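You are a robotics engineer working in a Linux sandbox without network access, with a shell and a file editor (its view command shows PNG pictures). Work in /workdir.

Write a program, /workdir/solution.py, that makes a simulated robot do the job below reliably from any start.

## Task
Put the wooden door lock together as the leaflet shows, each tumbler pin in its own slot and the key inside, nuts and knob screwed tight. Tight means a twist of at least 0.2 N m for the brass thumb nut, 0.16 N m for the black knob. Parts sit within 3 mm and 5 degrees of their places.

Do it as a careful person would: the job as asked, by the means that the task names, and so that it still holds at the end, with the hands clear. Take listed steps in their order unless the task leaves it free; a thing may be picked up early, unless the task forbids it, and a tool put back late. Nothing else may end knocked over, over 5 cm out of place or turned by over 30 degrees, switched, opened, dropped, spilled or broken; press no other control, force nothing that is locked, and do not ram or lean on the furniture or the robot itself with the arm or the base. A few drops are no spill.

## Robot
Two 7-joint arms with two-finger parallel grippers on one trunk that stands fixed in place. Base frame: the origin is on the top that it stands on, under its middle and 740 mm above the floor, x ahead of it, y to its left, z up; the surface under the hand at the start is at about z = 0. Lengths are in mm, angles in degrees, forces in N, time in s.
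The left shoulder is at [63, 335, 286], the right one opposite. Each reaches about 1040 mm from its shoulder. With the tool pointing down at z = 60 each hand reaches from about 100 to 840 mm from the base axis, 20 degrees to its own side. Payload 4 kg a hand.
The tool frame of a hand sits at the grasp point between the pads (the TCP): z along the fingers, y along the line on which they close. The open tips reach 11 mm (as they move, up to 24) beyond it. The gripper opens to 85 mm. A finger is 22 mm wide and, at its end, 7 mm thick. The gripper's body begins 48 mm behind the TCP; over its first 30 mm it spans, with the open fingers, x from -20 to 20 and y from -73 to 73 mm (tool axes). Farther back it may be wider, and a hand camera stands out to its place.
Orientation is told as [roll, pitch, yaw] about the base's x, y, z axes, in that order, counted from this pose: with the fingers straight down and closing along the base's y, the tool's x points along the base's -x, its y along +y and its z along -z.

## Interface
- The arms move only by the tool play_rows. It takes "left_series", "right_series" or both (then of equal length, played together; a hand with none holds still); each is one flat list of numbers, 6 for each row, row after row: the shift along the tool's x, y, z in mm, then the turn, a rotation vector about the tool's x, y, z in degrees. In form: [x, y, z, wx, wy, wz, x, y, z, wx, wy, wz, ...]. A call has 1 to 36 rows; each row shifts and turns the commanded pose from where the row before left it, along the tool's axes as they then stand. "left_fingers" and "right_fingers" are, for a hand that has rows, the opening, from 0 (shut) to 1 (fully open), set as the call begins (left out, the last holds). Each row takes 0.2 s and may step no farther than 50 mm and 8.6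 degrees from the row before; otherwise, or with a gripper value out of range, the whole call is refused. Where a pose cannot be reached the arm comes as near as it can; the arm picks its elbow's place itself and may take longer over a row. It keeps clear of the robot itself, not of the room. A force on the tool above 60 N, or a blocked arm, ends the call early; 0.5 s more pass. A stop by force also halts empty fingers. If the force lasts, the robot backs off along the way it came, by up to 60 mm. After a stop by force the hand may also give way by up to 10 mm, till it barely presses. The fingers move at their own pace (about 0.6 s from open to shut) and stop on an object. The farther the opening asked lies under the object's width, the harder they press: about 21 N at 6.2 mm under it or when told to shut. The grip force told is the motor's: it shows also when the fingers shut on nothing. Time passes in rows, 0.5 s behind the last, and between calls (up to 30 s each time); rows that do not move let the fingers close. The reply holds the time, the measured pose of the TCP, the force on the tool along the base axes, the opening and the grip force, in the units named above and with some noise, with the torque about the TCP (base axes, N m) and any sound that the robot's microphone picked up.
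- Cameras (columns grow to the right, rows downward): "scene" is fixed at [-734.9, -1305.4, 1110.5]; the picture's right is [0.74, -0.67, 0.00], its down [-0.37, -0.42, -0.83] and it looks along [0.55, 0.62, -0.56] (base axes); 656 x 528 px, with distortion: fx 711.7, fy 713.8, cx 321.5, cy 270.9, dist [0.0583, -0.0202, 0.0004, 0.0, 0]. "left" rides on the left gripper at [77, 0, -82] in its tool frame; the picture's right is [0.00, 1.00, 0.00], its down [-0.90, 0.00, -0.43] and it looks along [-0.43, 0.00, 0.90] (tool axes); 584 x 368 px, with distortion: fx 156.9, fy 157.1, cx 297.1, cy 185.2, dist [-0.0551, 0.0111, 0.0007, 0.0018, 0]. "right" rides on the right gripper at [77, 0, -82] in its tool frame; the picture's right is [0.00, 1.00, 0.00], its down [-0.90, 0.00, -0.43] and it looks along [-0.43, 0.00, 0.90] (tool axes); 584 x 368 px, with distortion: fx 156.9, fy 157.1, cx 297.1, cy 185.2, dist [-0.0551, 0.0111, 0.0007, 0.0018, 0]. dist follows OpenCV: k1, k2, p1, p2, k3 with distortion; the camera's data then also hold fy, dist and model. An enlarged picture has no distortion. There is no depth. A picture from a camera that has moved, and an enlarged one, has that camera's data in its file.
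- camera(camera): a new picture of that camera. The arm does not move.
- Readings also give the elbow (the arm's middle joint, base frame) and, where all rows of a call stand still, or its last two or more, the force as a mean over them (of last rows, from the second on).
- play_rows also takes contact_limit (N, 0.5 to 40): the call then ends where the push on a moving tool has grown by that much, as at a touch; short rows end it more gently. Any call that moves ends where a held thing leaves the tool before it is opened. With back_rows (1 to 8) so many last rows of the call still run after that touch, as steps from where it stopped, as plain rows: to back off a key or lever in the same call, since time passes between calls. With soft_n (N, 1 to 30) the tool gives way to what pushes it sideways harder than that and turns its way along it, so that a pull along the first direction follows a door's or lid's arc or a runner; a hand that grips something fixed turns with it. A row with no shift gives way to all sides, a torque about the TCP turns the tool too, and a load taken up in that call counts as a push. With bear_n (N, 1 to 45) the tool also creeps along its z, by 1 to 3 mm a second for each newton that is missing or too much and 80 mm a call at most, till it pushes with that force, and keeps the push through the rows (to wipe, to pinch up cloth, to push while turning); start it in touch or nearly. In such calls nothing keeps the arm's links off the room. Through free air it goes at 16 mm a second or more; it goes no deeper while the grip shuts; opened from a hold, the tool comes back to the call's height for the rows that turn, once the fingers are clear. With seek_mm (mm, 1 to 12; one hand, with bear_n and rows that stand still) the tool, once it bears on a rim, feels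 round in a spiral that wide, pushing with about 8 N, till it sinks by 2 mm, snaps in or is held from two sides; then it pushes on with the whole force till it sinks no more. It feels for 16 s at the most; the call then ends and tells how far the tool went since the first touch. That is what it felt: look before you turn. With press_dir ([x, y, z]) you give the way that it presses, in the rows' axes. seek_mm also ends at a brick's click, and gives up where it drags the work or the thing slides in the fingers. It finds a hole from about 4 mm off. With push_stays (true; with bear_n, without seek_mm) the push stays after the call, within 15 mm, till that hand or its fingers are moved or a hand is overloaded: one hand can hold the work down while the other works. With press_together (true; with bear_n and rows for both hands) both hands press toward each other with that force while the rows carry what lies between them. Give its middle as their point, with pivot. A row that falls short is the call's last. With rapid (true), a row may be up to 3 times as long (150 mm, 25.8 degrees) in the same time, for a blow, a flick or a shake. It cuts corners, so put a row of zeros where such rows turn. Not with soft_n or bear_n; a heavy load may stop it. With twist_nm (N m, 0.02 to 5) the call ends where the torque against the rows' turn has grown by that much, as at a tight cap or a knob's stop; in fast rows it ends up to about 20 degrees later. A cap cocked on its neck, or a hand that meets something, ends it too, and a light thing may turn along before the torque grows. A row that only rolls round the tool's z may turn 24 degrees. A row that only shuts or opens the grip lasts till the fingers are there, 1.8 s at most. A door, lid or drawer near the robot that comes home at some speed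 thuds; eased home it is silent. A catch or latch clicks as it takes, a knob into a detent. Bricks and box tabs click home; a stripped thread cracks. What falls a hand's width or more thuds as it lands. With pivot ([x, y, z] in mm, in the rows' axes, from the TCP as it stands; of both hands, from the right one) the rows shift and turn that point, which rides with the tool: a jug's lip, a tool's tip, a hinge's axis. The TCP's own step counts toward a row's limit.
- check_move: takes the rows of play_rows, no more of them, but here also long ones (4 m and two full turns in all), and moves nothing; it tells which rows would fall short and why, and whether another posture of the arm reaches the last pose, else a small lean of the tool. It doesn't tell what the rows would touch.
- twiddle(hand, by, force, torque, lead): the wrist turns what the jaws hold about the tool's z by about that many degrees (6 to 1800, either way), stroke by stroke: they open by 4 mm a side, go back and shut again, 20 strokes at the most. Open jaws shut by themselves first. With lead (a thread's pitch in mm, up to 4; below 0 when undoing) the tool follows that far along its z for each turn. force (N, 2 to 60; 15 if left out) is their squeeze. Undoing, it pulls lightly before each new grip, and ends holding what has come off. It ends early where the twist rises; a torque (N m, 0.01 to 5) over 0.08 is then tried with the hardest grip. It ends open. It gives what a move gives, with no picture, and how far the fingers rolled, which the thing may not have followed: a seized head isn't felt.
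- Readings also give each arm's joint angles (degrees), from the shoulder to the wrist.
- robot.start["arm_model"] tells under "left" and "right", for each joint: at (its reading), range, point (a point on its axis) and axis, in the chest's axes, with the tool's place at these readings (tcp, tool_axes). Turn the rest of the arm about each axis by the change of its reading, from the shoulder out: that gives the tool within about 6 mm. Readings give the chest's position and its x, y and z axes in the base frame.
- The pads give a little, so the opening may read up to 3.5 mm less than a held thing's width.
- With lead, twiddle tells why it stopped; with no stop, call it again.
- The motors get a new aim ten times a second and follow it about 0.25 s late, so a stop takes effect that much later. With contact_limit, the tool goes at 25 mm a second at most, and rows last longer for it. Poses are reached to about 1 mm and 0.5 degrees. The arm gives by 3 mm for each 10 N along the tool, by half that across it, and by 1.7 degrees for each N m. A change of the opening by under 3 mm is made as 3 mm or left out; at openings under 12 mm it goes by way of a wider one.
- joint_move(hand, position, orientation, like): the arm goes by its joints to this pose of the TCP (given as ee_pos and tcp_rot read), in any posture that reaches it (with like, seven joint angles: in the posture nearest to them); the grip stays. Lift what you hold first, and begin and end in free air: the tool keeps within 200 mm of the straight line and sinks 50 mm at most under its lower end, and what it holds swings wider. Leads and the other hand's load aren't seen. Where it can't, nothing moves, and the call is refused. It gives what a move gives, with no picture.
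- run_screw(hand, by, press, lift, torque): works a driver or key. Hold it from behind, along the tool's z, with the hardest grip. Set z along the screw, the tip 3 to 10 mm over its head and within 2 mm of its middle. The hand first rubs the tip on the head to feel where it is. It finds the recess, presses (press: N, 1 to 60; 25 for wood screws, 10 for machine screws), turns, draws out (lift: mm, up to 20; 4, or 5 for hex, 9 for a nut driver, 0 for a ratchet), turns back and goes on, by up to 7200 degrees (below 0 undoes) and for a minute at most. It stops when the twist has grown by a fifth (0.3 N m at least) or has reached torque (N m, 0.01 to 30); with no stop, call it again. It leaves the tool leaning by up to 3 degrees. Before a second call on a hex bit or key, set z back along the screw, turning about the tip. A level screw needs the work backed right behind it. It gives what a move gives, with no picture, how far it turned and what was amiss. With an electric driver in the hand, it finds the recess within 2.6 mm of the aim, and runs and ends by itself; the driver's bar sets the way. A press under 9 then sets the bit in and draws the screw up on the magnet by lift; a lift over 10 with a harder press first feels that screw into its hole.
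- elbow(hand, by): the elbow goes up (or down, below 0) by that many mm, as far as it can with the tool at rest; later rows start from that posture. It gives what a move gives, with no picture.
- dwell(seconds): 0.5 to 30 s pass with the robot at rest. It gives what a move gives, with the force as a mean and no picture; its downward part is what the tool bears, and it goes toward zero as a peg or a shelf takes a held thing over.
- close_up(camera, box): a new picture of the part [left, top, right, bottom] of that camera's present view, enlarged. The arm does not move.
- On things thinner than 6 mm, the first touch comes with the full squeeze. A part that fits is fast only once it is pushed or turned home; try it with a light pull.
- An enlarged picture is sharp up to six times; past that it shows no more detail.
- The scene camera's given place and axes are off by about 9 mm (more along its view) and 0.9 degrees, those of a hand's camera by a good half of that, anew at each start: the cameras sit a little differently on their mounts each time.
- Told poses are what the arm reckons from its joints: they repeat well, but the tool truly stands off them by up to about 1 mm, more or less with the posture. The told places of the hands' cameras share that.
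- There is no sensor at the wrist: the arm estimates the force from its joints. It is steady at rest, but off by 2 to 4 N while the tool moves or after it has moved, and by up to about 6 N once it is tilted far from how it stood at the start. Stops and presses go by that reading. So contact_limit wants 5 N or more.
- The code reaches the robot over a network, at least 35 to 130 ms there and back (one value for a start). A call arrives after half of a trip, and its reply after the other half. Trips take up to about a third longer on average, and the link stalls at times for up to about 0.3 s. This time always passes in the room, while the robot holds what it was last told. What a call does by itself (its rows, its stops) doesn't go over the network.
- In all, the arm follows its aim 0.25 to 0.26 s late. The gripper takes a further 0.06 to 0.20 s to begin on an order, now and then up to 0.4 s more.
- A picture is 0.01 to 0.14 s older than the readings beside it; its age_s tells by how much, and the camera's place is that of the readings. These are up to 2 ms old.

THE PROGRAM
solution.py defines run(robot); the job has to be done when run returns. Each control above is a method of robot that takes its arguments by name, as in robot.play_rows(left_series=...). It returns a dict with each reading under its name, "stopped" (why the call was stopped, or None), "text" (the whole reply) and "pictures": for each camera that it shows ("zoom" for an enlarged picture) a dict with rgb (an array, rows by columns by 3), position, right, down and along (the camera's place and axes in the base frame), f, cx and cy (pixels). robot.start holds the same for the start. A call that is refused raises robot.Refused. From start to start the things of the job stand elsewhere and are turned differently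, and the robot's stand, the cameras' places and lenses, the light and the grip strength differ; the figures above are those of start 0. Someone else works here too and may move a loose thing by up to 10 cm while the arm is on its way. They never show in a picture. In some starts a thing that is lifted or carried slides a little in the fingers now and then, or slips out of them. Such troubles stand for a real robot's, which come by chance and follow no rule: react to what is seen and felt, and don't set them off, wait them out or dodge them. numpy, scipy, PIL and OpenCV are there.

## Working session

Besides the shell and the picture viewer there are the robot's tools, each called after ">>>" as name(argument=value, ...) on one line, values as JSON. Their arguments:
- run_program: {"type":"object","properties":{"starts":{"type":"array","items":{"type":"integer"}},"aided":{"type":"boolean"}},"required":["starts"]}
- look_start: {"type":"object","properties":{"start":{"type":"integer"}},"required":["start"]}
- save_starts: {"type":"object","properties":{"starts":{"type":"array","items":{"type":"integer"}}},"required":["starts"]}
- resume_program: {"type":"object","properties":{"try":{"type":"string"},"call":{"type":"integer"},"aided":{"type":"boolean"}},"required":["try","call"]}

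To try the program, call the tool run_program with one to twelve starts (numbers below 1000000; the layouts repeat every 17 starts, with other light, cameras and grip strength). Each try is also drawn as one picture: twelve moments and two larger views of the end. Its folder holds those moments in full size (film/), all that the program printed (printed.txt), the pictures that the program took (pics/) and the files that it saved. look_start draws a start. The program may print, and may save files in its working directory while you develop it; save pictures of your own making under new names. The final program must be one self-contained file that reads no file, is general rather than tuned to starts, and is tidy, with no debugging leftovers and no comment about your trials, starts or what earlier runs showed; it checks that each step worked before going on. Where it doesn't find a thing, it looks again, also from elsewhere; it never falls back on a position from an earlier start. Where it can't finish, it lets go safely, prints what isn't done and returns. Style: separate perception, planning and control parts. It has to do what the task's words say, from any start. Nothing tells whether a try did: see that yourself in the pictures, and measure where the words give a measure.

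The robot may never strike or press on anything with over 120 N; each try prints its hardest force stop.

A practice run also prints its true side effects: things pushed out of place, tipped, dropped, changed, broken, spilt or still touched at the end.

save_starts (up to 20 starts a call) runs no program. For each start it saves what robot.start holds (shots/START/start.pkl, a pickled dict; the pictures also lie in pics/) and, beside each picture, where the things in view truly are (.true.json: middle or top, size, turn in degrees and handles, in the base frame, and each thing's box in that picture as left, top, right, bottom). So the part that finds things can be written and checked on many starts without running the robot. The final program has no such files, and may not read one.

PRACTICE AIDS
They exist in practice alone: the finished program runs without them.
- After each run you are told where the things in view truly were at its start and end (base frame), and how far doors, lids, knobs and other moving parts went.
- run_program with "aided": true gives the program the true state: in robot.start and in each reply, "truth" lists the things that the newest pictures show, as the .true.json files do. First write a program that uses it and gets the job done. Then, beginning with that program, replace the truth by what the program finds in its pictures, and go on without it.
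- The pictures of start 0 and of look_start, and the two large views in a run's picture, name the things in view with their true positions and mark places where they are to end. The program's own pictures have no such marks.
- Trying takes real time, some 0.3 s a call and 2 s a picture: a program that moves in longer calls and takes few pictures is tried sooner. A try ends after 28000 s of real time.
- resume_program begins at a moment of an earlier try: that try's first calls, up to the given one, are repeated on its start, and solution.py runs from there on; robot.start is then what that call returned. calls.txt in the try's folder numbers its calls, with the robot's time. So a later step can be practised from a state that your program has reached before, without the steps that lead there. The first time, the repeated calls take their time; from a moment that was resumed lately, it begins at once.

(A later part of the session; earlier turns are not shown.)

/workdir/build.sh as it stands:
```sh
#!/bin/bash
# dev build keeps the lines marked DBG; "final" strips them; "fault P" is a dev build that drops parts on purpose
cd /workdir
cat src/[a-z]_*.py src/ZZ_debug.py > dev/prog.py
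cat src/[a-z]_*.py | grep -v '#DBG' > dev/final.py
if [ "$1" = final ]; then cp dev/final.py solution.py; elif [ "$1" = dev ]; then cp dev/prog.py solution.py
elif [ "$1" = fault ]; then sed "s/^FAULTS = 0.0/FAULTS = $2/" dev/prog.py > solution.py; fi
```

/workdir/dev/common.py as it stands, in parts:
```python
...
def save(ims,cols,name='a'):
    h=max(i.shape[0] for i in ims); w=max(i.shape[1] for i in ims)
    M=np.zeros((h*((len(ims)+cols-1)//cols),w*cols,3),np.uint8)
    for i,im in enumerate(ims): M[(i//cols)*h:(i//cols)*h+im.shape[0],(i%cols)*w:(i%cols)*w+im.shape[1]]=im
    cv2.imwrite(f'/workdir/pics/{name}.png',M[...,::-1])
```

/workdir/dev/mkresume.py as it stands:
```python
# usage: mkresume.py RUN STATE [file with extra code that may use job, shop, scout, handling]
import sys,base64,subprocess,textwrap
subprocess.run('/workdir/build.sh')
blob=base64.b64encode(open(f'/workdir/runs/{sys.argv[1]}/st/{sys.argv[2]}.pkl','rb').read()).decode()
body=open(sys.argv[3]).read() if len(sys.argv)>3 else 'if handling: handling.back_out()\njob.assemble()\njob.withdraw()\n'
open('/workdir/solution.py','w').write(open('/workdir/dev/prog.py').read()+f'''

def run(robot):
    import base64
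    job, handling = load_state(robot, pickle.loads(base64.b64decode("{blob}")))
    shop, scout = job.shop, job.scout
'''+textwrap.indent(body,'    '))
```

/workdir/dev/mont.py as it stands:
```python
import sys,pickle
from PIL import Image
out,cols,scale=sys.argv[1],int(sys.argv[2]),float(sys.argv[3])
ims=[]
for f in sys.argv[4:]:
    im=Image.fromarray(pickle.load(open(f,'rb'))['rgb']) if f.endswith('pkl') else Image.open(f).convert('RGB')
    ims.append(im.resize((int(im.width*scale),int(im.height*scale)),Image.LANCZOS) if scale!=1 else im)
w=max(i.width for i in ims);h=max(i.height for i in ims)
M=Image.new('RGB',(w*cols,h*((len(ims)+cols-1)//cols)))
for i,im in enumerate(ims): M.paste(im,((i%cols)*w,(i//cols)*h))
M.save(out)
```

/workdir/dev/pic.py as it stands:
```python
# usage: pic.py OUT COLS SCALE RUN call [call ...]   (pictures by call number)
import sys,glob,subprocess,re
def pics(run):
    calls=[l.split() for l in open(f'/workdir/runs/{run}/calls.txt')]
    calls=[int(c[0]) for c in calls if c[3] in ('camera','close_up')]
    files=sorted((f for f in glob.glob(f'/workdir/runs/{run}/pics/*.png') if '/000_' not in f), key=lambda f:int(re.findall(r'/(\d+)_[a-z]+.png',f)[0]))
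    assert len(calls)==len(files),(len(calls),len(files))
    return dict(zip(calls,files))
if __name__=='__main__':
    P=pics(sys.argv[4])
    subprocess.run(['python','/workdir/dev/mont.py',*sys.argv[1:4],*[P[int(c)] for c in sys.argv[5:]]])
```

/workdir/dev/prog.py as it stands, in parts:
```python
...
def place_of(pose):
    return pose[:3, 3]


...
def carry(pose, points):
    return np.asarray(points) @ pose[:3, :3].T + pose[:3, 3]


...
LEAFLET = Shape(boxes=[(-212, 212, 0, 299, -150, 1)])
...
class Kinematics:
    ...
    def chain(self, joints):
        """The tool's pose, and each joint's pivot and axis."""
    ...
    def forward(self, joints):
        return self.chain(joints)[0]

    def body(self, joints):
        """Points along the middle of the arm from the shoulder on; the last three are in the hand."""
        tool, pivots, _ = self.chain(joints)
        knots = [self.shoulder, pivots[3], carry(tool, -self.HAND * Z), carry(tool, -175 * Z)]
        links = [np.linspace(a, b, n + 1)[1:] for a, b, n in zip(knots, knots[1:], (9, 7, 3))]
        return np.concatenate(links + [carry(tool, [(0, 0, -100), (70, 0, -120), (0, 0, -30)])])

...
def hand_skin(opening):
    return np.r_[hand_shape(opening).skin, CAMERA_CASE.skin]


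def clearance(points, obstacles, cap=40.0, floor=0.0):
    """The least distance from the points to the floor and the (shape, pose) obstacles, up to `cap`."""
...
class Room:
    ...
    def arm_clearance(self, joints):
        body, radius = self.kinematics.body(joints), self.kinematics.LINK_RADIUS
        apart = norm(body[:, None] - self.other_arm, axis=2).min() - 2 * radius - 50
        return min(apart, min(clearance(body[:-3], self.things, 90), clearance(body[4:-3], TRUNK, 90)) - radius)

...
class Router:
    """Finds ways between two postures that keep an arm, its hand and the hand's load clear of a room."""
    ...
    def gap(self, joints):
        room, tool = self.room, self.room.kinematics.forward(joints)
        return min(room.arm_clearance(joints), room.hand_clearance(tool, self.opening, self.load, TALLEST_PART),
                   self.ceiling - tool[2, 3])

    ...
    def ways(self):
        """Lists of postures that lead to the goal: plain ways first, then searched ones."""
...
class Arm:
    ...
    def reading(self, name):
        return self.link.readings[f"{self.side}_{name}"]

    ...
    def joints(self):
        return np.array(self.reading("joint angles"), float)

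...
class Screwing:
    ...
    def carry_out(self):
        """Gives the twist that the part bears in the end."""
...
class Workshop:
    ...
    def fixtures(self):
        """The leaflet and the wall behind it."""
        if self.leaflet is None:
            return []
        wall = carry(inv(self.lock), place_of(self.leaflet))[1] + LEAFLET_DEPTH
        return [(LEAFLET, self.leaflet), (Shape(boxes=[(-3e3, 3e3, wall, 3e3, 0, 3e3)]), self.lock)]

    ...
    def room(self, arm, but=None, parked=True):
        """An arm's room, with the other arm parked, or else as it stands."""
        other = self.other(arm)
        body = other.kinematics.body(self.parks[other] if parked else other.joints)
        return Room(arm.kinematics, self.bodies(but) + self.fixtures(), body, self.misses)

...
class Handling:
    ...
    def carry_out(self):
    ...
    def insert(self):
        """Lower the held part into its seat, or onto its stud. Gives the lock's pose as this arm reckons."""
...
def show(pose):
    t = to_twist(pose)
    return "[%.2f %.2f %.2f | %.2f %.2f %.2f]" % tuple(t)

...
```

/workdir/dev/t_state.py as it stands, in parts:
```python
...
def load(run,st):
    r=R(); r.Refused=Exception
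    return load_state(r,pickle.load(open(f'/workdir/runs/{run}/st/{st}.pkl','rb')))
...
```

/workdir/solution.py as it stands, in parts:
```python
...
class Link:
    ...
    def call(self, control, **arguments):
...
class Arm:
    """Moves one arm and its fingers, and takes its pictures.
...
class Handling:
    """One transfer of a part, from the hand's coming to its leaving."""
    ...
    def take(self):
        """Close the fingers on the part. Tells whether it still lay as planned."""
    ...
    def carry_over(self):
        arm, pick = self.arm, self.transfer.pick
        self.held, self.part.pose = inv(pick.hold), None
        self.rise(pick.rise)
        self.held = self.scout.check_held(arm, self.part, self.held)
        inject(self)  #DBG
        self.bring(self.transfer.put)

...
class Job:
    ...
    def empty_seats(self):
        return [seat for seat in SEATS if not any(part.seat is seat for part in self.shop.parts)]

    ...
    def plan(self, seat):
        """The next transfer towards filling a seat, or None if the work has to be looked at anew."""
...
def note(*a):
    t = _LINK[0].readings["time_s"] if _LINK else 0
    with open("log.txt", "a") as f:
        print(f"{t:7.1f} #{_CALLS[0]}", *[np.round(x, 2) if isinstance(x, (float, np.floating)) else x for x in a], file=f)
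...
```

View /workdir/pics/a.png

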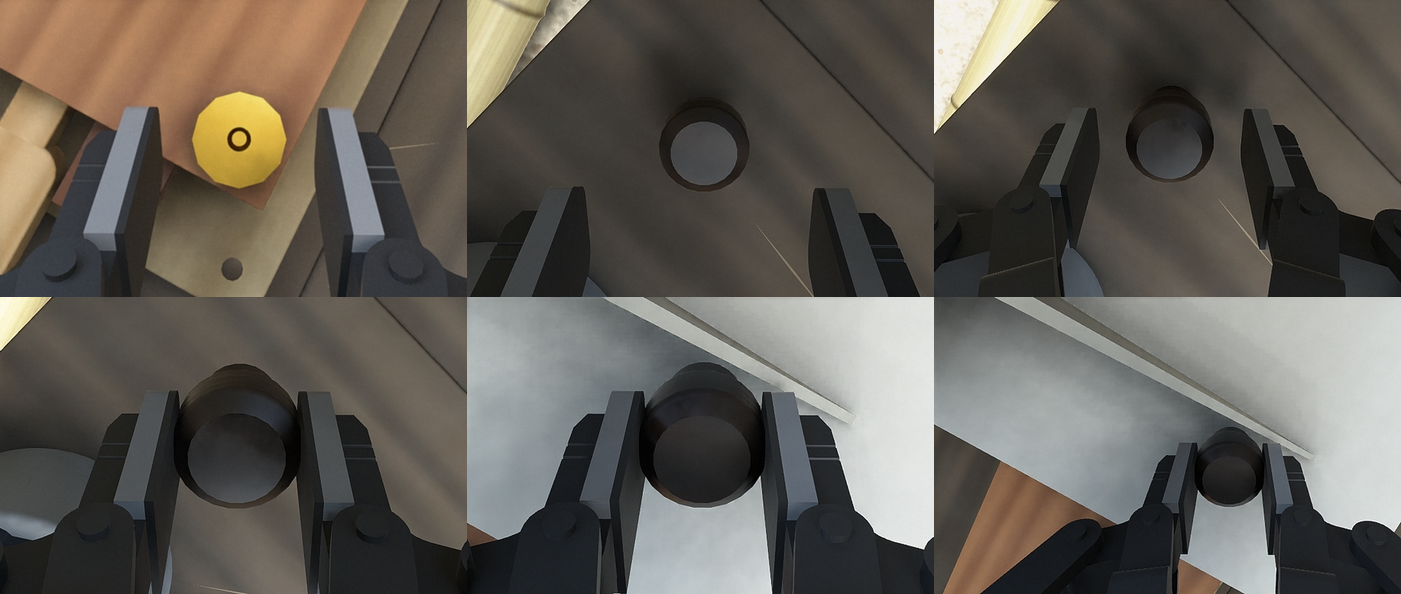

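View /workdir/pics/b.png

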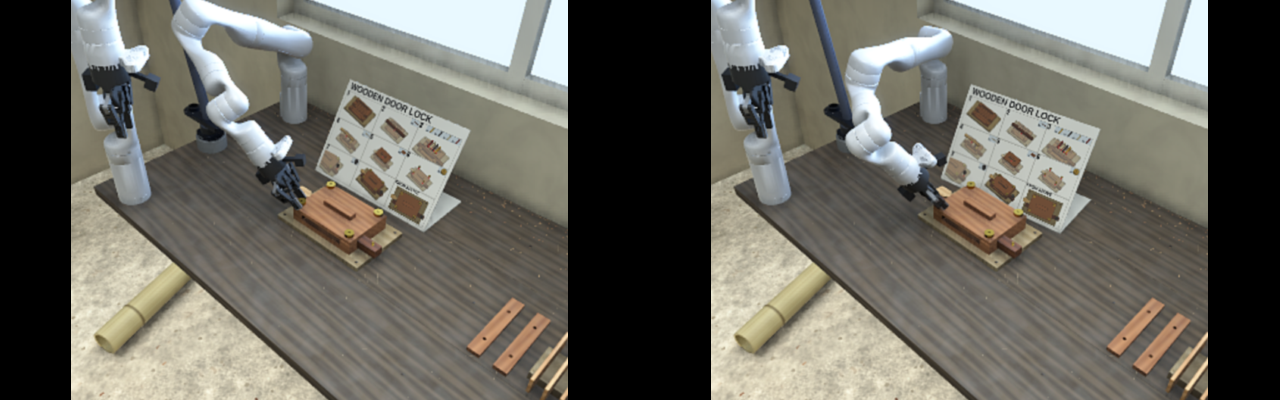

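```bash
cd /workdir/dev; cat t_state.py; cat > t_107.py <<'EOF'
from t_state import *
job,_=load('038_start107','1130'); shop=job.shop
arm=shop.arms['left']; print(arm.joints, shop.parks[arm], show(arm.tool), show(shop.leaflet)); print(arm.reading('elbow'), arm.kinematics.chain(arm.joints)[1][3])
print(shop.arms['right'].joints)
goal=np.r_[shop.parks[arm][:6], np.clip(arm.joints[6], -100, 100)]
R=Router(shop.room(arm,parked=False),arm.joints,goal,arm.opening)
for w in itertools.islice(R.ways(),2):
    print(np.array(w))
    for a,b in zip([arm.joints]+w,w):
        for j in np.linspace(a,b,12):
            t=arm.kinematics.forward(j)
            print(j.round(),place_of(t).round(),round(R.gap(j)), round(clearance(carry(t,hand_skin(36)),shop.fixtures(),300,-1e3)), round(clearance(arm.kinematics.body(j)[:-3],shop.fixtures(),300,-1e3)-46))
    break
EOF
python t_107.py; ls ../runs/038_start107/st
```

```text
from t_plan import *
def load(run,st):
    r=R(); r.Refused=Exception
    return load_state(r,pickle.load(open(f'/workdir/runs/{run}/st/{st}.pkl','rb')))
if __name__=='__main__':
    job,_=load('021_start40','0563'); shop=job.shop
    true=shift(481,308)@spin(Z,1)@shift(0,-96,0)@LEAFLET_LEAN
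    print('leaflet',show(inv(true)@shop.leaflet))
    T=job.plan(job.empty_seats()[0]); arm=shop.arms[T.side]; K=arm.kinematics
    print(describe(T),T.pick.posture,T.put.posture,show(T.pick.pose@T.pick.hold))
    def report(start,way,opening,load):
        for a,b in zip([start]+way,way):
            print('leg',a,b)
            for j in np.linspace(a,b,9):
                tool=K.forward(j); body=K.body(j); d=LEAFLET.distance(carry(inv(true),body[:-3]))
                print('  ',place_of(tool).round(),'hand',round(LEAFLET.distance(carry(inv(true)@tool,hand_skin(opening))).min()),'link',d.argmin(),round(d.min()-46))
    w=next(Router(shop.room(arm,parked=False),arm.joints,T.pick.posture,36).ways()); report(arm.joints,w,36,None)
    T.part.pose=None
    w=next(Router(shop.room(arm,parked=False),T.pick.posture,T.put.posture,26).ways()); report(T.pick.posture,w,26,None)
[ 93.5  65.6  71.7  83.2 -33.   54.1 -57.9] [ 0. -5.  0. 95.  0. 90.  0.] [492.50 -69.40 120.60 | -159.68 -38.93 -50.20] [554.11 215.77 0.00 | 61.99 -1.40 -2.33]
[46.0, -56.0, 454.1] [ 46.26 -55.64 454.01]
[-21.3  -5.   -1.2  95.1   0.1  89.9  62.7]
[[  0.   -5.    0.   95.    0.   90.  -57.9]]
[ 94.  66.  72.  83. -33.  54. -58.] [492. -70. 120.] 21 276 88
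[ 85.  59.  65.  84. -30.  57. -58.] [499. -18. 118.] 23 227 85
[ 76.  53.  59.  85. -27.  61. -58.] [498.  27. 126.] 29 192 81
[ 68.  46.  52.  86. -24.  64. -58.] [493.  65. 142.] 40 166 76
[ 60.  40.  46.  87. -21.  67. -58.] [485. 100. 166.] 40 148 71
[ 51.  34.  39.  89. -18.  70. -58.] [476. 134. 196.] 40 124 65
[ 43.  27.  33.  90. -15.  74. -58.] [464. 167. 231.] 40 101 59
[ 34.  21.  26.  91. -12.  77. -58.] [449. 202. 267.] 40 89 54
[ 26.  14.  20.  92.  -9.  80. -58.] [429. 236. 303.] 40 76 49
[ 17.   8.  13.  93.  -6.  83. -58.] [403. 270. 337.] 40 41 46
[  8.   1.   7.  94.  -3.  87. -58.] [373. 301. 368.] 12 12 41
[  0.  -5.   0.  95.   0.  90. -58.] [338. 329. 396.] -8 -8 40
0041.pkl
0066.pkl
0091.pkl
0117.pkl
0142.pkl
0167.pkl
0175.pkl
0201.pkl
0210.pkl
0235.pkl
0417.pkl
0568.pkl
0575h.pkl
0581.pkl
0587h.pkl
0593.pkl
0859.pkl
1130.pkl
1205h.pkl
1247.pkl
1265.pkl
```

```bash
cd /workdir; cat > dev/body_107.py <<'EOF'
old = Arm.swing_to
def swing_to(self, joints, tool=None):
    before = self.joints
    ok = old(self, joints, tool)
    note("SWING", self.side, before, "->", joints, "got", self.joints, [l for l in self.link.readings["text"].split("\n") if ":" not in l[:22] or "hardest" in l][:4])
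    self.link.call("camera", camera="scene")
    return ok
Arm.swing_to = swing_to
shop.link.call("camera", camera="scene")
transfer = job.plan(job.empty_seats()[0])
handling = Handling(shop, scout, transfer)
handling.take(); handling.carry_over()
EOF
python dev/mkresume.py 038_start107 1130 dev/body_107.py; tail -22 solution.py | cut -c1-150
```

```text
def true_yaw(s):
    if "truth" not in _LINK[0].robot.start: return ""
    T = [t for t in _LINK[0].call("camera", camera=s.arm.side).get("truth") or [] if ("nut" in t["name"] or "knob" in t["name"]) and norm(np.array(t["
    return "true yaw %s z %s" % (T[0]["yaw"], T[0]["centre"][2]) if T else "unseen"


def run(robot):
    import base64
    job, handling = load_state(robot, pickle.loads(base64.b64decode("gASVPlMAAAAAAAB9lCiMBXN0YXJ0lH2UKIwHc3RvcHBlZJROjAR0ZXh0lFifAgAAdGltZV9zOiAwLjAKb
    shop, scout = job.shop, job.scout
    old = Arm.swing_to
    def swing_to(self, joints, tool=None):
        before = self.joints
        ok = old(self, joints, tool)
        note("SWING", self.side, before, "->", joints, "got", self.joints, [l for l in self.link.readings["text"].split("\n") if ":" not in l[:22] or 
        self.link.call("camera", camera="scene")
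        return ok
    Arm.swing_to = swing_to
    shop.link.call("camera", camera="scene")
    transfer = job.plan(job.empty_seats()[0])
    handling = Handling(shop, scout, transfer)
    handling.take(); handling.carry_over()
```

>>> resume_program(try="038_start107", call=1130)

```text
start 107: the program ran to its end; ended at 1665 s after 21 calls; force stops 0; side effects: lock knob is still touched; picture: runs/039_start107/film.png
truly, at the start (base frame, mm): notched sliding bar middle [149.0, 89.0, 18.0], turned 90.0 degrees; red tumbler pin middle [299.0, 38.0, 12.0], turned -176.0 degrees; cream tumbler pin middle [222.0, -42.0, 12.0], turned -23.0 degrees; black tumbler pin middle [384.0, -185.0, 12.0], turned 50.0 degrees; yellow tumbler pin middle [296.0, 134.0, 12.0], turned -24.0 degrees; toothed wooden key middle [379.0, 18.0, 6.0], turned 98.0 degrees; lock front board middle [926.0, -122.0, 15.0], turned -6.0 degrees; brass thumb nut middle [625.0, 109.0, 7.0], turned -5.0 degrees; brass thumb nut middle [896.0, 213.0, 7.0], turned -31.0 degrees; brass thumb nut middle [559.0, 143.0, 7.0], turned -67.0 degrees; brass thumb nut middle [638.0, -153.0, 7.0], turned 159.0 degrees; black knob middle [-12.0, 122.0, 16.0], turned 67.0 degrees; lock leaflet middle [558.0, 312.0, 133.0], turned -2.0 degrees
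truly, at the end (base frame, mm): notched sliding bar middle [605.0, -35.0, 42.0], turned 0.0 degrees; red tumbler pin middle [545.0, 9.0, 36.0], turned 1.0 degrees; cream tumbler pin middle [575.0, 9.0, 36.0], turned 0.0 degrees; black tumbler pin middle [605.0, 9.0, 36.0], turned 0.0 degrees; yellow tumbler pin middle [635.0, 9.0, 36.0], turned 0.0 degrees; toothed wooden key middle [541.0, 8.0, 42.0], turned 0.0 degrees; lock front board middle [590.0, -5.0, 64.0], turned 0.0 degrees; brass thumb nut middle [678.0, 54.0, 68.0], turned 31.0 degrees; brass thumb nut middle [502.0, -64.0, 68.0], turned -122.0 degrees; brass thumb nut middle [502.0, 54.0, 69.0], turned -95.0 degrees; brass thumb nut middle [678.0, -64.0, 68.0], turned 151.0 degrees; black knob middle [736.0, -35.0, 108.0], turned -38.0 degrees; lock leaflet middle [671.0, 217.0, 133.0], turned 8.0 degrees; cover bead middle [1081.0, -5.0, 6.0], turned 90.0 degrees; cover bead middle [1145.0, -5.0, 6.0], turned 90.0 degrees
```

```bash
cd /workdir; cut -c1-400 runs/039_start107/log.txt; ls runs/039_start107/pics | tail -20; python dev/mont.py /workdir/pics/a.png 3 0.7 $(ls runs/039_start107/pics/*scene.png | tail -9)
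```

```text
 1642.0 #1132 SWING left [ 93.5  65.6  71.7  83.2 -33.   54.1 -57.9] -> [  0.   -5.    0.   95.    0.   90.  -57.9] got [  1.1  -5.    0.9  95.    0.2  90.1 -58.1] ['hardest press of base, trunk or arm so far: 70 N']
 1645.5 #1134 SWING right [-21.3  -5.   -1.2  95.1   0.1  89.9  62.7] -> [ 35.97  12.29  -0.62 103.32  -7.77  60.36  58.65] got [ 33.8  12.3  -3.3 103.3  -7.1  60.1  58. ] ['hardest press of base, trunk or arm so far: 70 N']
 1648.9 #1136 SWING right [ 33.8  12.3  -3.3 103.3  -7.1  60.1  58. ] -> [ 93.23  29.57  -0.03 111.53 -15.63  30.82  54.6 ] got [ 92.5  29.5  -1.1 111.8 -14.7  30.2  53.6] ['hardest press of base, trunk or arm so far: 70 N']
 1650.1 #1139 resting knob [1.00 -0.44 -0.43 | -0.05 0.01 0.07] 0.96
 1650.1 #1139 kept 001_resting
 1653.5 #1142 resting knob [0.13 -0.16 -0.63 | 0.13 0.12 0.15] 0.86
 1653.5 #1142 kept 002_resting
 1655.2 #1143 gripped 28.1 38.4
 1656.8 #1145 held knob [-0.38 0.14 -0.08 | -0.03 0.17 -0.02] 0.95 28.1
 1656.8 #1145 kept 003_held
 1656.8 #1145   way 3
 1659.9 #1146 SWING right [ 93.   29.5  -0.3 111.5 -15.2  30.9  54.2] -> [49.42 44.38  5.38 78.45 -5.36 48.8  65.16] got [49.1 44.2  4.6 78.8 -4.5 48.2 64.6] ['hardest press of base, trunk or arm so far: 70 N']
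 1663.1 #1148 SWING right [49.1 44.2  4.6 78.8 -4.5 48.2 64.6] -> [26.37 55.7   2.93 46.5  -3.42 60.47 15.86] got [26.6 55.6  3.4 46.7 -3.7 60.3 16. ] ['hardest press of base, trunk or arm so far: 70 N']
 1664.5 #1150 SWING right [26.6 55.6  3.4 46.7 -3.7 60.3 16. ] -> [22.86 59.72 -0.   41.96 -1.61 66.59  7.58] got [22.8 59.7  0.  42.2 -1.6 66.4  7.7] ['hardest press of base, trunk or arm so far: 70 N']
1190_scene.json
1190_scene.png
1192_scene.json
1192_scene.png
1194_scene.json
1194_scene.png
1196_scene.json
1196_scene.png
1198_zoom.json
1198_zoom.png
1201_zoom.json
1201_zoom.png
1204_zoom.json
1204_zoom.png
1206_scene.json
1206_scene.png
1208_scene.json
1208_scene.png
1210_scene.json
1210_scene.png
```

View /workdir/pics/a.png

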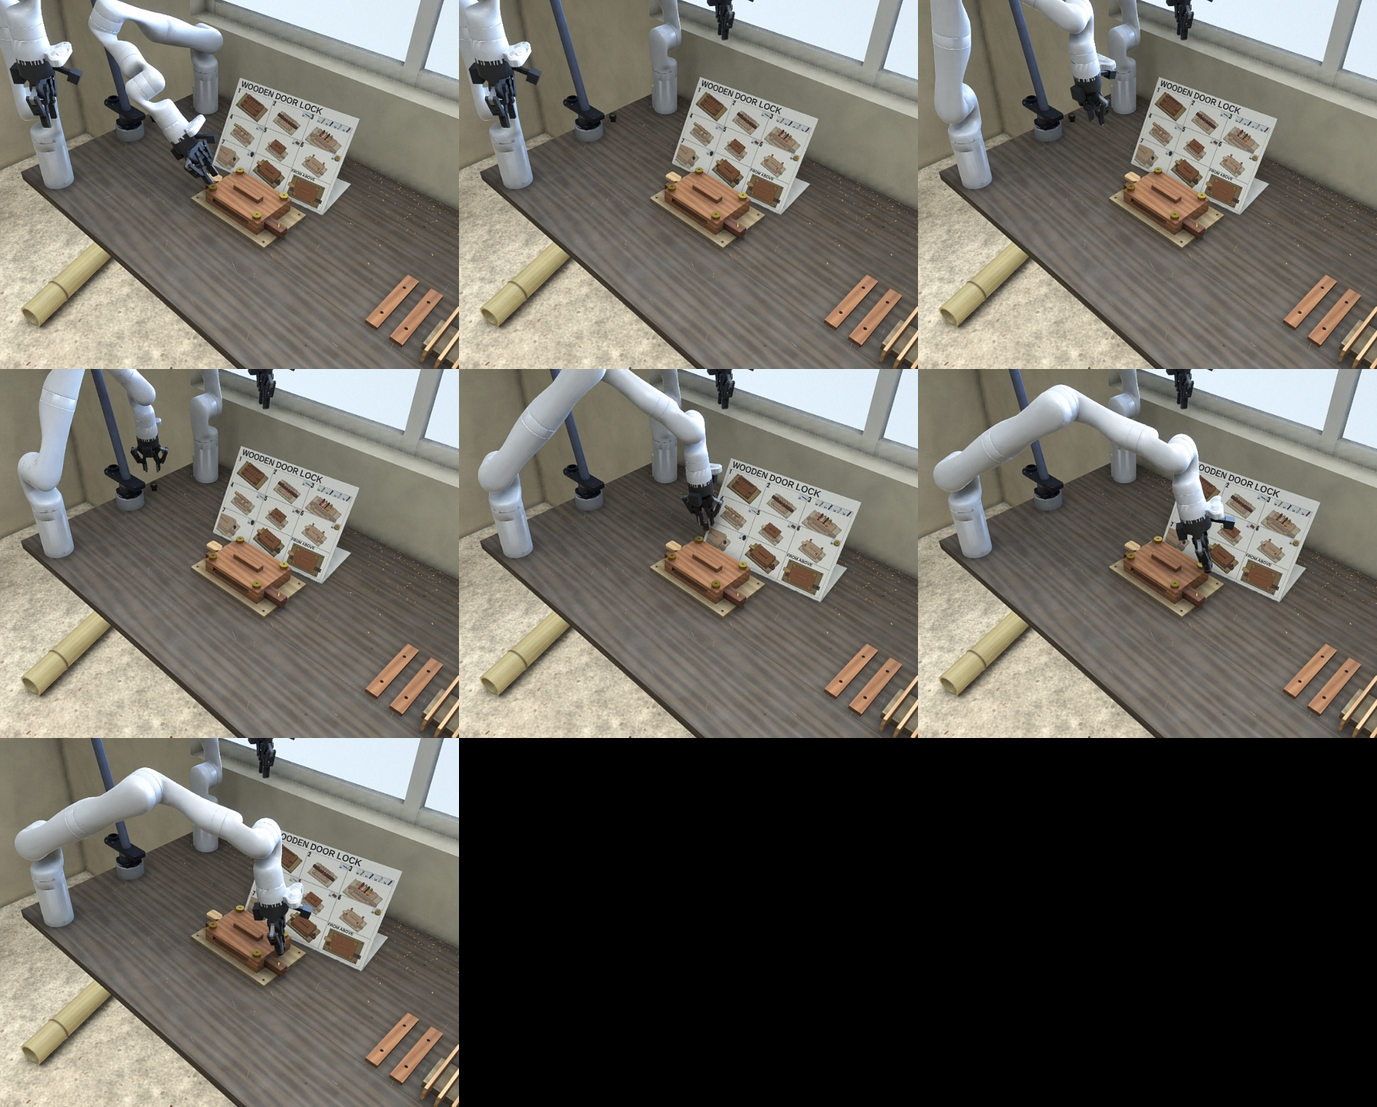

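```bash
cd /workdir; python - <<'EOF'
from PIL import Image
import glob
fs=sorted(glob.glob('runs/038_start107/film/*.png'))
ims=[Image.open(fs[i]).convert('RGB').crop((150,20,550,300)) for i in (0,4,5,6,7,8)]
M=Image.new('RGB',(1200,560))
for i,im in enumerate(ims): M.paste(im,((i%3)*400,(i//3)*280))
M.save('pics/a.png')
EOF
sed -n 326,352p runs/038_start107/log.txt | cut -c1-200;  python dev/pic.py /workdir/pics/b.png 3 0.8 038_start107 572 575 581 584 587 593; sed -n 566,596p runs/038_start107/calls.txt
```

```text
  825.8 #531 GAUGE 0.274 nut 1.16  peak 0.410
  841.4 #547    felt 0.261 sd 0.182 [ 0.3   0.2   0.1  -0.12  0.01  0.41  0.4   0.53  0.46  0.31  0.25  0.28] 38.9 0.0
  841.4 #547 GAUGE 0.190 nut 1.16  peak 0.379
  856.6 #563    felt 0.299 sd 0.197 [0.24 0.25 0.05 0.   0.06 0.41 0.61 0.56 0.57 0.29 0.25 0.3 ] 38.2 0.0
  856.6 #563 GAUGE 0.228 nut 1.16  peak 0.467
  862.2 #568 CHECK nut [0.50 -0.25 0.53 | 0.01 0.01 0.00] 1.0
  862.2 #568 kept 095_check
  862.2 #568 PLAN nut left  tilt 0.0 (0, 0, np.float64(35.5), [120, 120]) 20.85 45.5
  889.3 #572 resting nut [-1.51 -0.35 0.02 | 0.05 0.00 0.02] 0.98
  889.3 #572 kept 096_resting
  892.7 #575 resting nut [0.00 0.00 0.00 | 0.00 0.00 -0.00] 0.0
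  892.7 #575 kept 097_resting
  892.7 #575 SETBACK Setback('the nut has been moved') [624.40 109.40 25.90 | -127.28 127.28 0.22] 45.5
  899.3 #581 resting nut [-0.01 -0.16 0.12 | 0.04 0.01 -0.00] 0.87
  899.3 #581 kept 098_resting
  899.3 #581 HUNT nut [624.74 108.71 7.12 | 0.04 0.01 -0.00] 0.87 []
  899.3 #581 PLAN nut left  tilt 0.0 (0, 0, np.float64(35.5), [120, 120]) 19.36 45.5
  916.5 #584 resting nut [0.01 0.19 0.05 | 0.05 0.00 -0.04] 1.0
  916.5 #584 kept 099_resting
  919.9 #587 resting nut [-0.00 -0.00 0.00 | 0.00 0.00 0.00] 0.0
  919.9 #587 kept 100_resting
  919.9 #587 SETBACK Setback('the nut has been moved') [625.10 108.90 25.70 | -127.28 127.28 0.22] 45.2
  926.4 #593 resting nut [-0.20 -0.34 0.13 | 0.03 0.01 -0.02] 0.88
  926.4 #593 kept 101_resting
  926.4 #593 HUNT nut [624.55 108.56 7.13 | 0.03 0.01 -0.06] 0.88 []
  926.4 #593 PLAN nut left  tilt 12.0 (12, 0, np.float64(35.5), [120, 108]) 23.65 45.5
  943.6 #596 resting nut [0.30 0.17 -0.04 | 0.04 0.01 -0.03] 0.98
566 861.2 s play_rows
567 862.2 s play_rows
568 862.2 s close_up
569 882.5 s joint_move
570 888.4 s joint_move
571 889.3 s play_rows
572 889.3 s close_up
573 890.3 s play_rows
574 892.7 s play_rows
575 892.8 s close_up
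576 893.6 s play_rows
577 895.1 s play_rows
578 896.9 s play_rows
579 898.1 s joint_move
580 899.3 s play_rows
581 899.3 s close_up
582 915.4 s joint_move
583 916.5 s play_rows
584 916.6 s close_up
585 917.5 s play_rows
586 919.9 s play_rows
587 919.9 s close_up
588 920.7 s play_rows
589 922.3 s play_rows
590 924.1 s play_rows
591 925.3 s joint_move
592 926.4 s play_rows
593 926.5 s close_up
594 942.5 s joint_move
595 943.6 s play_rows
596 943.7 s close_up
```

View /workdir/pics/a.png

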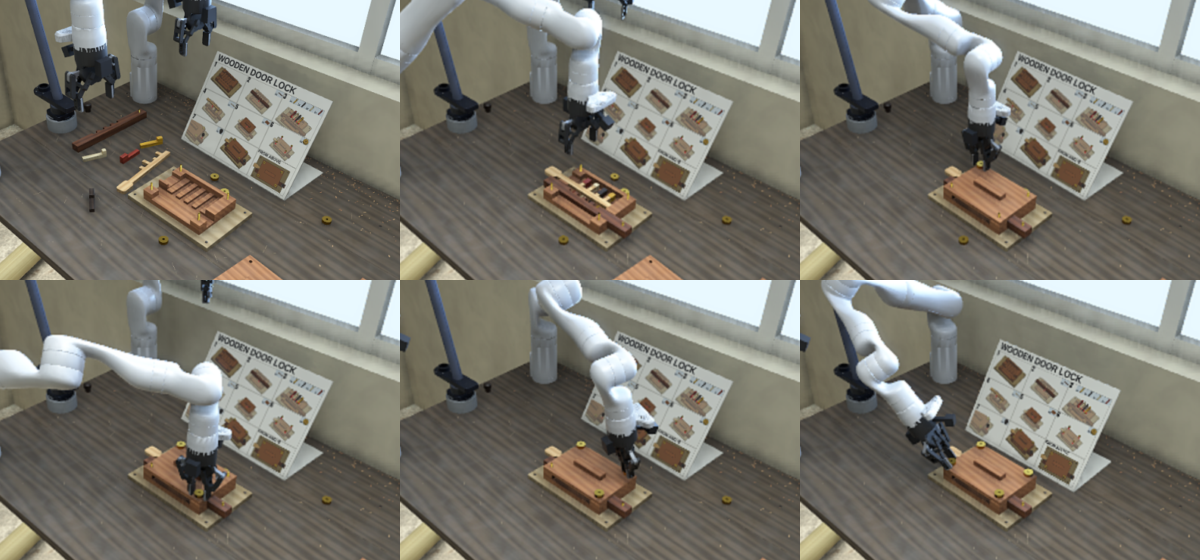

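View /workdir/pics/b.png

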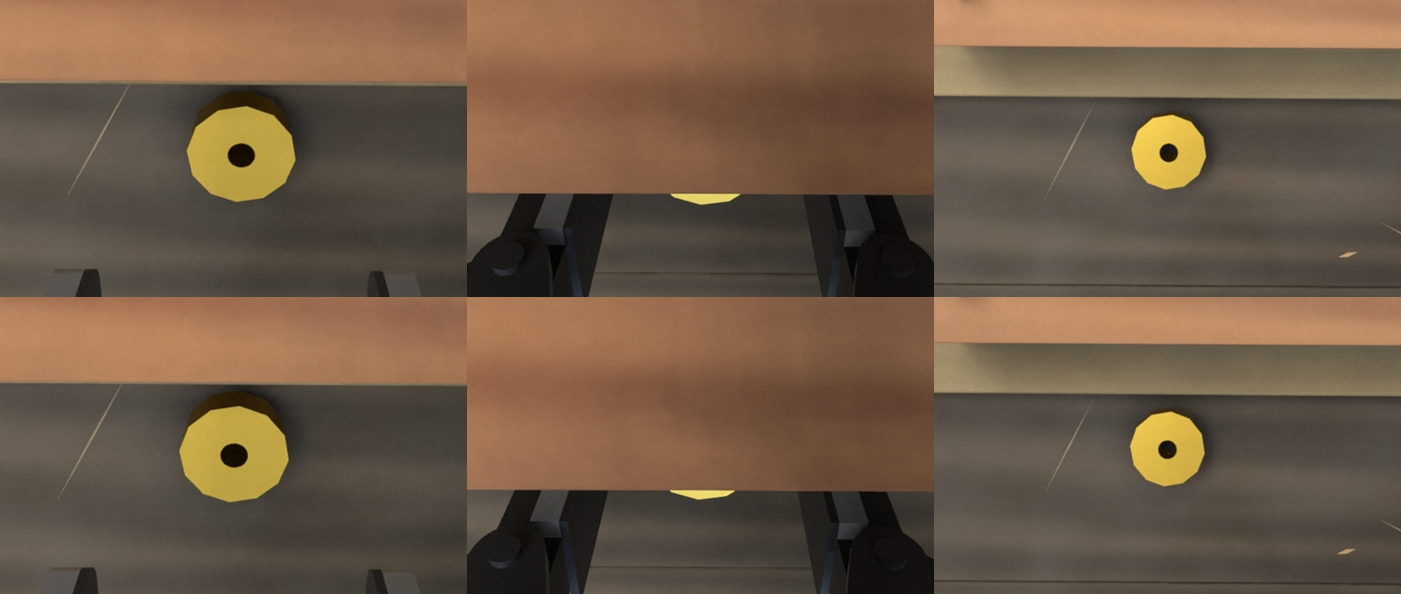

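```bash
cd /workdir; cat > dev/body_107.py <<'EOF'
def leaf():
    T = shop.link.call("camera", camera="scene").get("truth") or []
    return [(t["centre"], t["yaw"], t.get("tilt")) for t in T if "leaflet" in t["name"]]
old = Arm.swing_to
def swing_to(self, joints, tool=None):
    before = self.joints
    ok = old(self, joints, tool)
    gaps = [round(clearance(self.kinematics.body(j), [(LEAFLET, shop.leaflet)], 300, -1e3) - 46) for j in np.linspace(before, self.joints, 9)]
    note("SWING", self.side, before, "->", joints, "got", self.joints, gaps, leaf())
    return ok
Arm.swing_to = swing_to
oldplay = Arm.play
def play(self, *a, **k):
    r = oldplay(self, *a, **k)
    note("PLAY", self.joints, leaf(), [l for l in self.link.readings["text"].split("\n") if "hardest" in l])
    return r
Arm.play = play
note(leaf())
transfer = job.plan(job.empty_seats()[0])
handling = Handling(shop, scout, transfer)
handling.take(); handling.carry_over(); handling.insert()
EOF
python dev/mkresume.py 038_start107 0859 dev/body_107.py
```

```text
(no output)
```

>>> resume_program(try="038_start107", call=859, aided=true)

```text
start 107: the program ran to its end; ended at 1311 s after 30 calls; force stops 0; side effects: lock nut is still touched; picture: runs/040_start107/film.png
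truly, at the start (base frame, mm): notched sliding bar middle [149.0, 89.0, 18.0], turned 90.0 degrees; red tumbler pin middle [299.0, 38.0, 12.0], turned -176.0 degrees; cream tumbler pin middle [222.0, -42.0, 12.0], turned -23.0 degrees; black tumbler pin middle [384.0, -185.0, 12.0], turned 50.0 degrees; yellow tumbler pin middle [296.0, 134.0, 12.0], turned -24.0 degrees; toothed wooden key middle [379.0, 18.0, 6.0], turned 98.0 degrees; lock front board middle [926.0, -122.0, 15.0], turned -6.0 degrees; brass thumb nut middle [625.0, 109.0, 7.0], turned -5.0 degrees; brass thumb nut middle [896.0, 213.0, 7.0], turned -31.0 degrees; brass thumb nut middle [559.0, 143.0, 7.0], turned -67.0 degrees; brass thumb nut middle [638.0, -153.0, 7.0], turned 159.0 degrees; black knob middle [-12.0, 122.0, 16.0], turned 67.0 degrees; lock leaflet middle [558.0, 312.0, 133.0], turned -2.0 degrees
truly, at the end (base frame, mm): notched sliding bar middle [605.0, -35.0, 42.0], turned 0.0 degrees; red tumbler pin middle [545.0, 9.0, 36.0], turned 1.0 degrees; cream tumbler pin middle [575.0, 9.0, 36.0], turned 0.0 degrees; black tumbler pin middle [605.0, 9.0, 36.0], turned 0.0 degrees; yellow tumbler pin middle [635.0, 9.0, 36.0], turned 0.0 degrees; toothed wooden key middle [541.0, 8.0, 42.0], turned 0.0 degrees; lock front board middle [590.0, -5.0, 64.0], turned 0.0 degrees; brass thumb nut middle [678.0, 54.0, 68.0], turned 30.0 degrees; brass thumb nut middle [502.0, -64.0, 74.0], turned -92.0 degrees; brass thumb nut middle [502.0, 54.0, 69.0], turned -97.0 degrees; brass thumb nut middle [678.0, -64.0, 69.0], turned 149.0 degrees; black knob middle [-12.0, 122.0, 16.0], turned 67.0 degrees; lock leaflet middle [558.0, 312.0, 133.0], turned -2.0 degrees
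```

```bash
cd /workdir; grep -E "SWING|PLAY|centre|\[\(" runs/040_start107/log.txt | cut -c1-330; sed -n 859,884p runs/038_start107/calls.txt; python - <<'EOF'
import glob,json
print(sorted(glob.glob('/workdir/runs/038_start107/pics/*.json'))[-3:])
EOF
```

```text
 1284.5 #860 [([558.0, 312.0, 133.0], -2.0, 0)]
 1288.2 #862 SWING left [ 37.5  57.4  21.2  51.   -6.9  69.2 -66.3] -> [ 14.    65.32  -0.05  46.05  25.68  40.05 -44.6 ] got [ 14.4  65.3   1.2  46.1  24.3  39.7 -44.1] [169, 146, 124, 103, 83, 69, 62, 62, 63] [([558.0, 312.0, 133.0], -2.0, 0)]
 1289.2 #864 PLAY [ 14.4  65.3   1.2  46.1  24.3  39.7 -44.1] [([558.0, 312.0, 133.0], -2.0, 0)] []
 1290.5 #867 PLAY [ 15.   67.2   2.4  47.5  24.6  36.6 -45.8] [([558.0, 312.0, 133.0], -2.0, 0)] []
 1292.9 #869 PLAY [ 15.3  70.1   3.6  47.8  24.7  33.5 -47.4] [([558.0, 312.0, 133.0], -2.0, 0)] []
 1294.2 #872 PLAY [ 15.3  70.1   3.6  47.9  24.7  33.4 -47.4] [([558.0, 312.0, 133.0], -2.0, 0)] []
 1295.8 #874 PLAY [ 14.7  65.1   1.9  46.6  23.5  39.3 -44. ] [([558.0, 312.0, 133.0], -2.0, 0)] []
 1299.8 #877 SWING left [ 14.7  65.1   1.9  46.6  23.5  39.3 -44. ] -> [ 39.5   33.52  -0.54 113.15  59.87  -3.08 -55.52] got [ 39.1  33.6  -1.3 113.   57.8  -2.5 -53.5] [63, 74, 92, 120, 155, 188, 213, 223, 229] [([558.0, 312.0, 133.0], -2.0, 0)]
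 1301.3 #881 PLAY [ 44.   35.4   5.5 113.8  55.2  -6.9 -52.4] [([558.0, 312.0, 133.0], -2.0, 0)] []
 1302.5 #885 PLAY [ 44.3  35.5   5.9 113.8  55.   -7.2 -52.3] [([558.0, 312.0, 133.0], -2.0, 0)] []
 1303.9 #887 PLAY [ 44.9  36.    6.8 113.9  54.4  -7.9 -51.9] [([558.0, 312.0, 133.0], -2.0, 0)] []
859 1284.6 s close_up
860 1287.9 s joint_move
861 1288.9 s play_rows
862 1288.9 s close_up
863 1290.1 s play_rows
864 1292.4 s play_rows
865 1292.5 s close_up
866 1293.6 s play_rows
867 1295.2 s play_rows
868 1295.2 s close_up
869 1299.0 s joint_move
870 1299.1 s close_up
871 1299.2 s close_up
872 1300.4 s play_rows
873 1300.4 s close_up
874 1300.5 s close_up
875 1301.5 s play_rows
876 1303.4 s play_rows
877 1303.5 s close_up
878 1307.9 s play_rows
879 1309.3 s play_rows
880 1310.3 s play_rows
881 1311.4 s play_rows
882 1316.8 s play_rows
883 1317.6 s play_rows
884 1318.3 s play_rows
['/workdir/runs/038_start107/pics/926_zoom.json', '/workdir/runs/038_start107/pics/927_zoom.json', '/workdir/runs/038_start107/pics/930_zoom.json']
```

```bash
cd /workdir; cat > dev/body_107.py <<'EOF'
def leaf():
    T = shop.link.call("camera", camera="scene").get("truth") or []
    return [(t["centre"], t["yaw"], t.get("tilt")) for t in T if "leaflet" in t["name"]]
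oldplay = Arm.play
count = [0]
def play(self, poses, *a, **k):
    r = oldplay(self, poses, *a, **k)
    if len(poses) > 2 or r:
        room = shop.room(self)
        note("PLAY", len(poses), self.joints, self.reading("elbow"), round(room.arm_clearance(self.joints)), leaf(), [l for l in self.link.readings["text"].split("\n") if "hardest" in l])
        count[0] += 1
        if count[0] > 18: raise KeyError
    return r
Arm.play = play
transfer = job.plan(job.empty_seats()[0])
handling = Handling(shop, scout, transfer)
try:
    handling.carry_out()
except KeyError:
    pass
EOF
python dev/mkresume.py 038_start107 0859 dev/body_107.py
```

```text
(no output)
```

>>> resume_program(try="038_start107", call=859, aided=true)

```text
start 107: the program ran to its end; ended at 1439 s after 128 calls; force stops 0; side effects: lock nut is still touched; picture: runs/041_start107/film.png
truly, at the start (base frame, mm): notched sliding bar middle [149.0, 89.0, 18.0], turned 90.0 degrees; red tumbler pin middle [299.0, 38.0, 12.0], turned -176.0 degrees; cream tumbler pin middle [222.0, -42.0, 12.0], turned -23.0 degrees; black tumbler pin middle [384.0, -185.0, 12.0], turned 50.0 degrees; yellow tumbler pin middle [296.0, 134.0, 12.0], turned -24.0 degrees; toothed wooden key middle [379.0, 18.0, 6.0], turned 98.0 degrees; lock front board middle [926.0, -122.0, 15.0], turned -6.0 degrees; brass thumb nut middle [625.0, 109.0, 7.0], turned -5.0 degrees; brass thumb nut middle [896.0, 213.0, 7.0], turned -31.0 degrees; brass thumb nut middle [559.0, 143.0, 7.0], turned -67.0 degrees; brass thumb nut middle [638.0, -153.0, 7.0], turned 159.0 degrees; black knob middle [-12.0, 122.0, 16.0], turned 67.0 degrees; lock leaflet middle [558.0, 312.0, 133.0], turned -2.0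 degrees
truly, at the end (base frame, mm): notched sliding bar middle [605.0, -35.0, 42.0], turned 0.0 degrees; toothed wooden key middle [541.0, 8.0, 42.0], turned 0.0 degrees; lock front board middle [590.0, -5.0, 64.0], turned 0.0 degrees; brass thumb nut middle [678.0, 54.0, 68.0], turned 30.0 degrees; brass thumb nut middle [502.0, -64.0, 71.0], turned 172.0 degrees; brass thumb nut middle [678.0, -64.0, 69.0], turned 149.0 degrees; black knob middle [-12.0, 122.0, 16.0], turned 67.0 degrees; lock leaflet middle [558.0, 312.0, 133.0], turned -2.0 degrees
```

```bash
cd /workdir; grep -E "PLAY|PLAN|play|stroke" runs/041_start107/log.txt | cut -c1-260; sed -n 452,461p runs/038_start107/log.txt | cut -c1-150
```

```text
 1292.5 #865 PLAY 9 [ 15.7  70.2   4.3  47.5  23.7  33.8 -46.8] [443.0, 228.1, 428.0] 44 [([558.0, 312.0, 133.0], -2.0, 0)] []
 1295.6 #869 PLAY 5 [ 15.1  65.1   2.7  46.4  22.5  39.6 -43.4] [430.2, 235.9, 462.1] 44 [([558.0, 312.0, 133.0], -2.0, 0)] []
 1301.0 #875 PLAY 3 [ 44.2  35.3   6.  113.9  57.   -7.3 -53.9] [238.9, 164.0, 629.0] 44 [([558.0, 312.0, 133.0], -2.0, 0)] []
 1304.1 #879   play left stopped in row 6 (left hand): the force on the tool changed by as much as was asked; the commanded pose now lies on the row's line, as far along as the tool got [0.9, 1.1, 2.9] [-0.08, 0.3, 0.02] 26.1
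 1304.1 #880 PLAY 6 [ 46.6  36.6   9.3 114.4  54.7  -9.9 -52.5] [237.2, 150.9, 623.2] 44 [([558.0, 312.0, 133.0], -2.0, 0)] []
 1308.6 #882   play left None [-0.8, 2.2, 0.3] [-0.21, -0.12, -0.01] 26.1
 1308.6 #883 PLAY 15 [  28.9   73.8   -1.4   25.9  157.3 -105.5  -45.5] [416.0, 140.0, 403.0] 44 [([558.0, 312.0, 133.0], -2.0, 0)] []
 1308.6 #883 stroke 120 False 6.02
 1317.4 #887 PLAY 29 [  65.2   71.4   36.4   37.3   -4.6   95.5 -120.3] [233.9, -30.1, 417.0] 44 [([558.0, 312.0, 133.0], -2.0, 0)] []
 1325.4 #889   play left None [-0.5, -1.4, 3.7] [-0.16, -0.12, 0.04] 24.1
 1325.4 #890 PLAY 29 [  29.8   73.9    3.4   26.   153.  -106.   -44.2] [414.0, 134.0, 402.0] 44 [([558.0, 312.0, 133.0], -2.0, 0)] []
 1325.4 #890 stroke 240 False 5.35
 1335.2 #895 PLAY 29 [  65.2   71.    35.1   38.    -3.1   94.8 -120.7] [233.0, -29.2, 419.8] 44 [([558.0, 312.0, 133.0], -2.0, 0)] []
 1337.8 #897   play left stopped in row 3 (left hand): the torque grew by the amount asked; the commanded pose is now the measured one [-0.2, -2.5, 1.7] [0.12, 0.18, 0.04] 25.7
 1337.8 #898 PLAY 29 [  72.1   63.3   34.2   58.     3.1   75.3 -109.1] [182.0, -26.9, 472.0] 44 [([558.0, 312.0, 133.0], -2.0, 0)] []
 1337.8 #898 stroke 19 True 5.3
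 1341.0 #902 PLAY 3 [  64.9   71.3   35.1   37.    -3.4   95.8 -120.7] [236.1, -28.9, 417.1] 44 [([558.0, 312.0, 133.0], -2.0, 0)] []
 1353.8 #918 PLAY 6 [  64.6   71.8   35.3   35.7   -3.8   96.8 -120.8] [238.2, -28.9, 414.0] 44 [([558.0, 312.0, 133.0], -2.0, 0)] []
 1366.5 #934 PLAY 6 [  64.5   71.8   35.5   35.8   -4.1   96.6 -120.9] [238.1, -29.0, 413.9] 44 [([558.0, 312.0, 133.0], -2.0, 0)] []
 1382.1 #952 PLAY 6 [  64.7   71.6   35.8   36.3   -4.3   96.5 -120.7] [236.9, -29.1, 414.9] 44 [([558.0, 312.0, 133.0], -2.0, 0)] []
 1395.7 #969 PLAY 6 [  64.9   71.4   36.1   36.6   -4.4   96.  -120.6] [235.0, -30.0, 416.0] 44 [([558.0, 312.0, 133.0], -2.0, 0)] []
 1403.9 #971   play left None [1.7, -1.2, 2.5] [-0.21, -0.17, 0.08] 24.1
 1403.9 #972 PLAY 29 [  28.7   74.    -1.    25.8  156.5 -105.5  -45.6] [417.1, 141.0, 402.2] 44 [([558.0, 312.0, 133.0], -2.0, 0)] []
 1403.9 #972 stroke 240 False 4.5
 1414.1 #977 PLAY 29 [  64.8   71.4   35.7   37.    -4.2   95.7 -120.5] [236.2, -28.9, 415.9] 44 [([558.0, 312.0, 133.0], -2.0, 0)] []
 1422.0 #979   play left None [3.8, -2.6, 0.8] [-0.23, -0.04, -0.05] 24.1
 1422.0 #980 PLAY 29 [  30.    74.     5.4   26.2  151.  -106.   -43.9] [413.0, 133.1, 402.2] 44 [([558.0, 312.0, 133.0], -2.0, 0)] []
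 1422.0 #980 stroke 240 False 3.83
 1431.5 #984 PLAY 29 [  64.4   71.3   34.1   37.    -3.    95.5 -121.2] [239.0, -27.9, 418.2] 44 [([558.0, 312.0, 133.0], -2.0, 0)] []
 1439.3 #986   play left None [-3.3, -2.4, 1.5] [-0.23, 0.14, 0.12] 24.1
 1439.3 #987 PLAY 29 [  30.7   73.7    9.1   27.2  147.7 -106.   -42.6] [409.9, 128.1, 402.8] 44 [([558.0, 312.0, 133.0], -2.0, 0)] []
 1307.9 #878   play left stopped in row 12 (left hand): the arm was blocked (upper arm on something outside); the commanded pose is now the measured o
 1307.9 #878 stroke 80 True 6.13
 1310.3 #880   home_in [0.57 -0.85 -4.15 | 0.49 -0.30 0.16]
 1325.8 #894    felt -0.007 sd 0.069 [-0.08  0.06 -0.08  0.04 -0.15 -0.06  0.05  0.09  0.01 -0.03  0.04  0.03] 0.1 35.0
 1327.5 #896   home_in [-4.54 1.25 2.28 | 0.23 -0.80 0.24]
 1339.5 #910    felt -0.019 sd 0.107 [ 0.01 -0.18 -0.12 -0.04 -0.12 -0.07 -0.01  0.08  0.    0.17 -0.12  0.16] 0.1 35.0
 1353.0 #926    felt -0.008 sd 0.116 [-0.15 -0.05 -0.1  -0.18 -0.06 -0.11  0.14  0.06 -0.02  0.19  0.13  0.05] 39.0 35.0
 1353.0 #926 GAUGE 0.006 nut 6.13  peak 0.107
 1364.3 #931   play left stopped in row 29 (left hand): the arm was blocked (upper arm on something outside); the commanded pose is now the measured o
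 1364.3 #931 stroke 233 True 5.35
```

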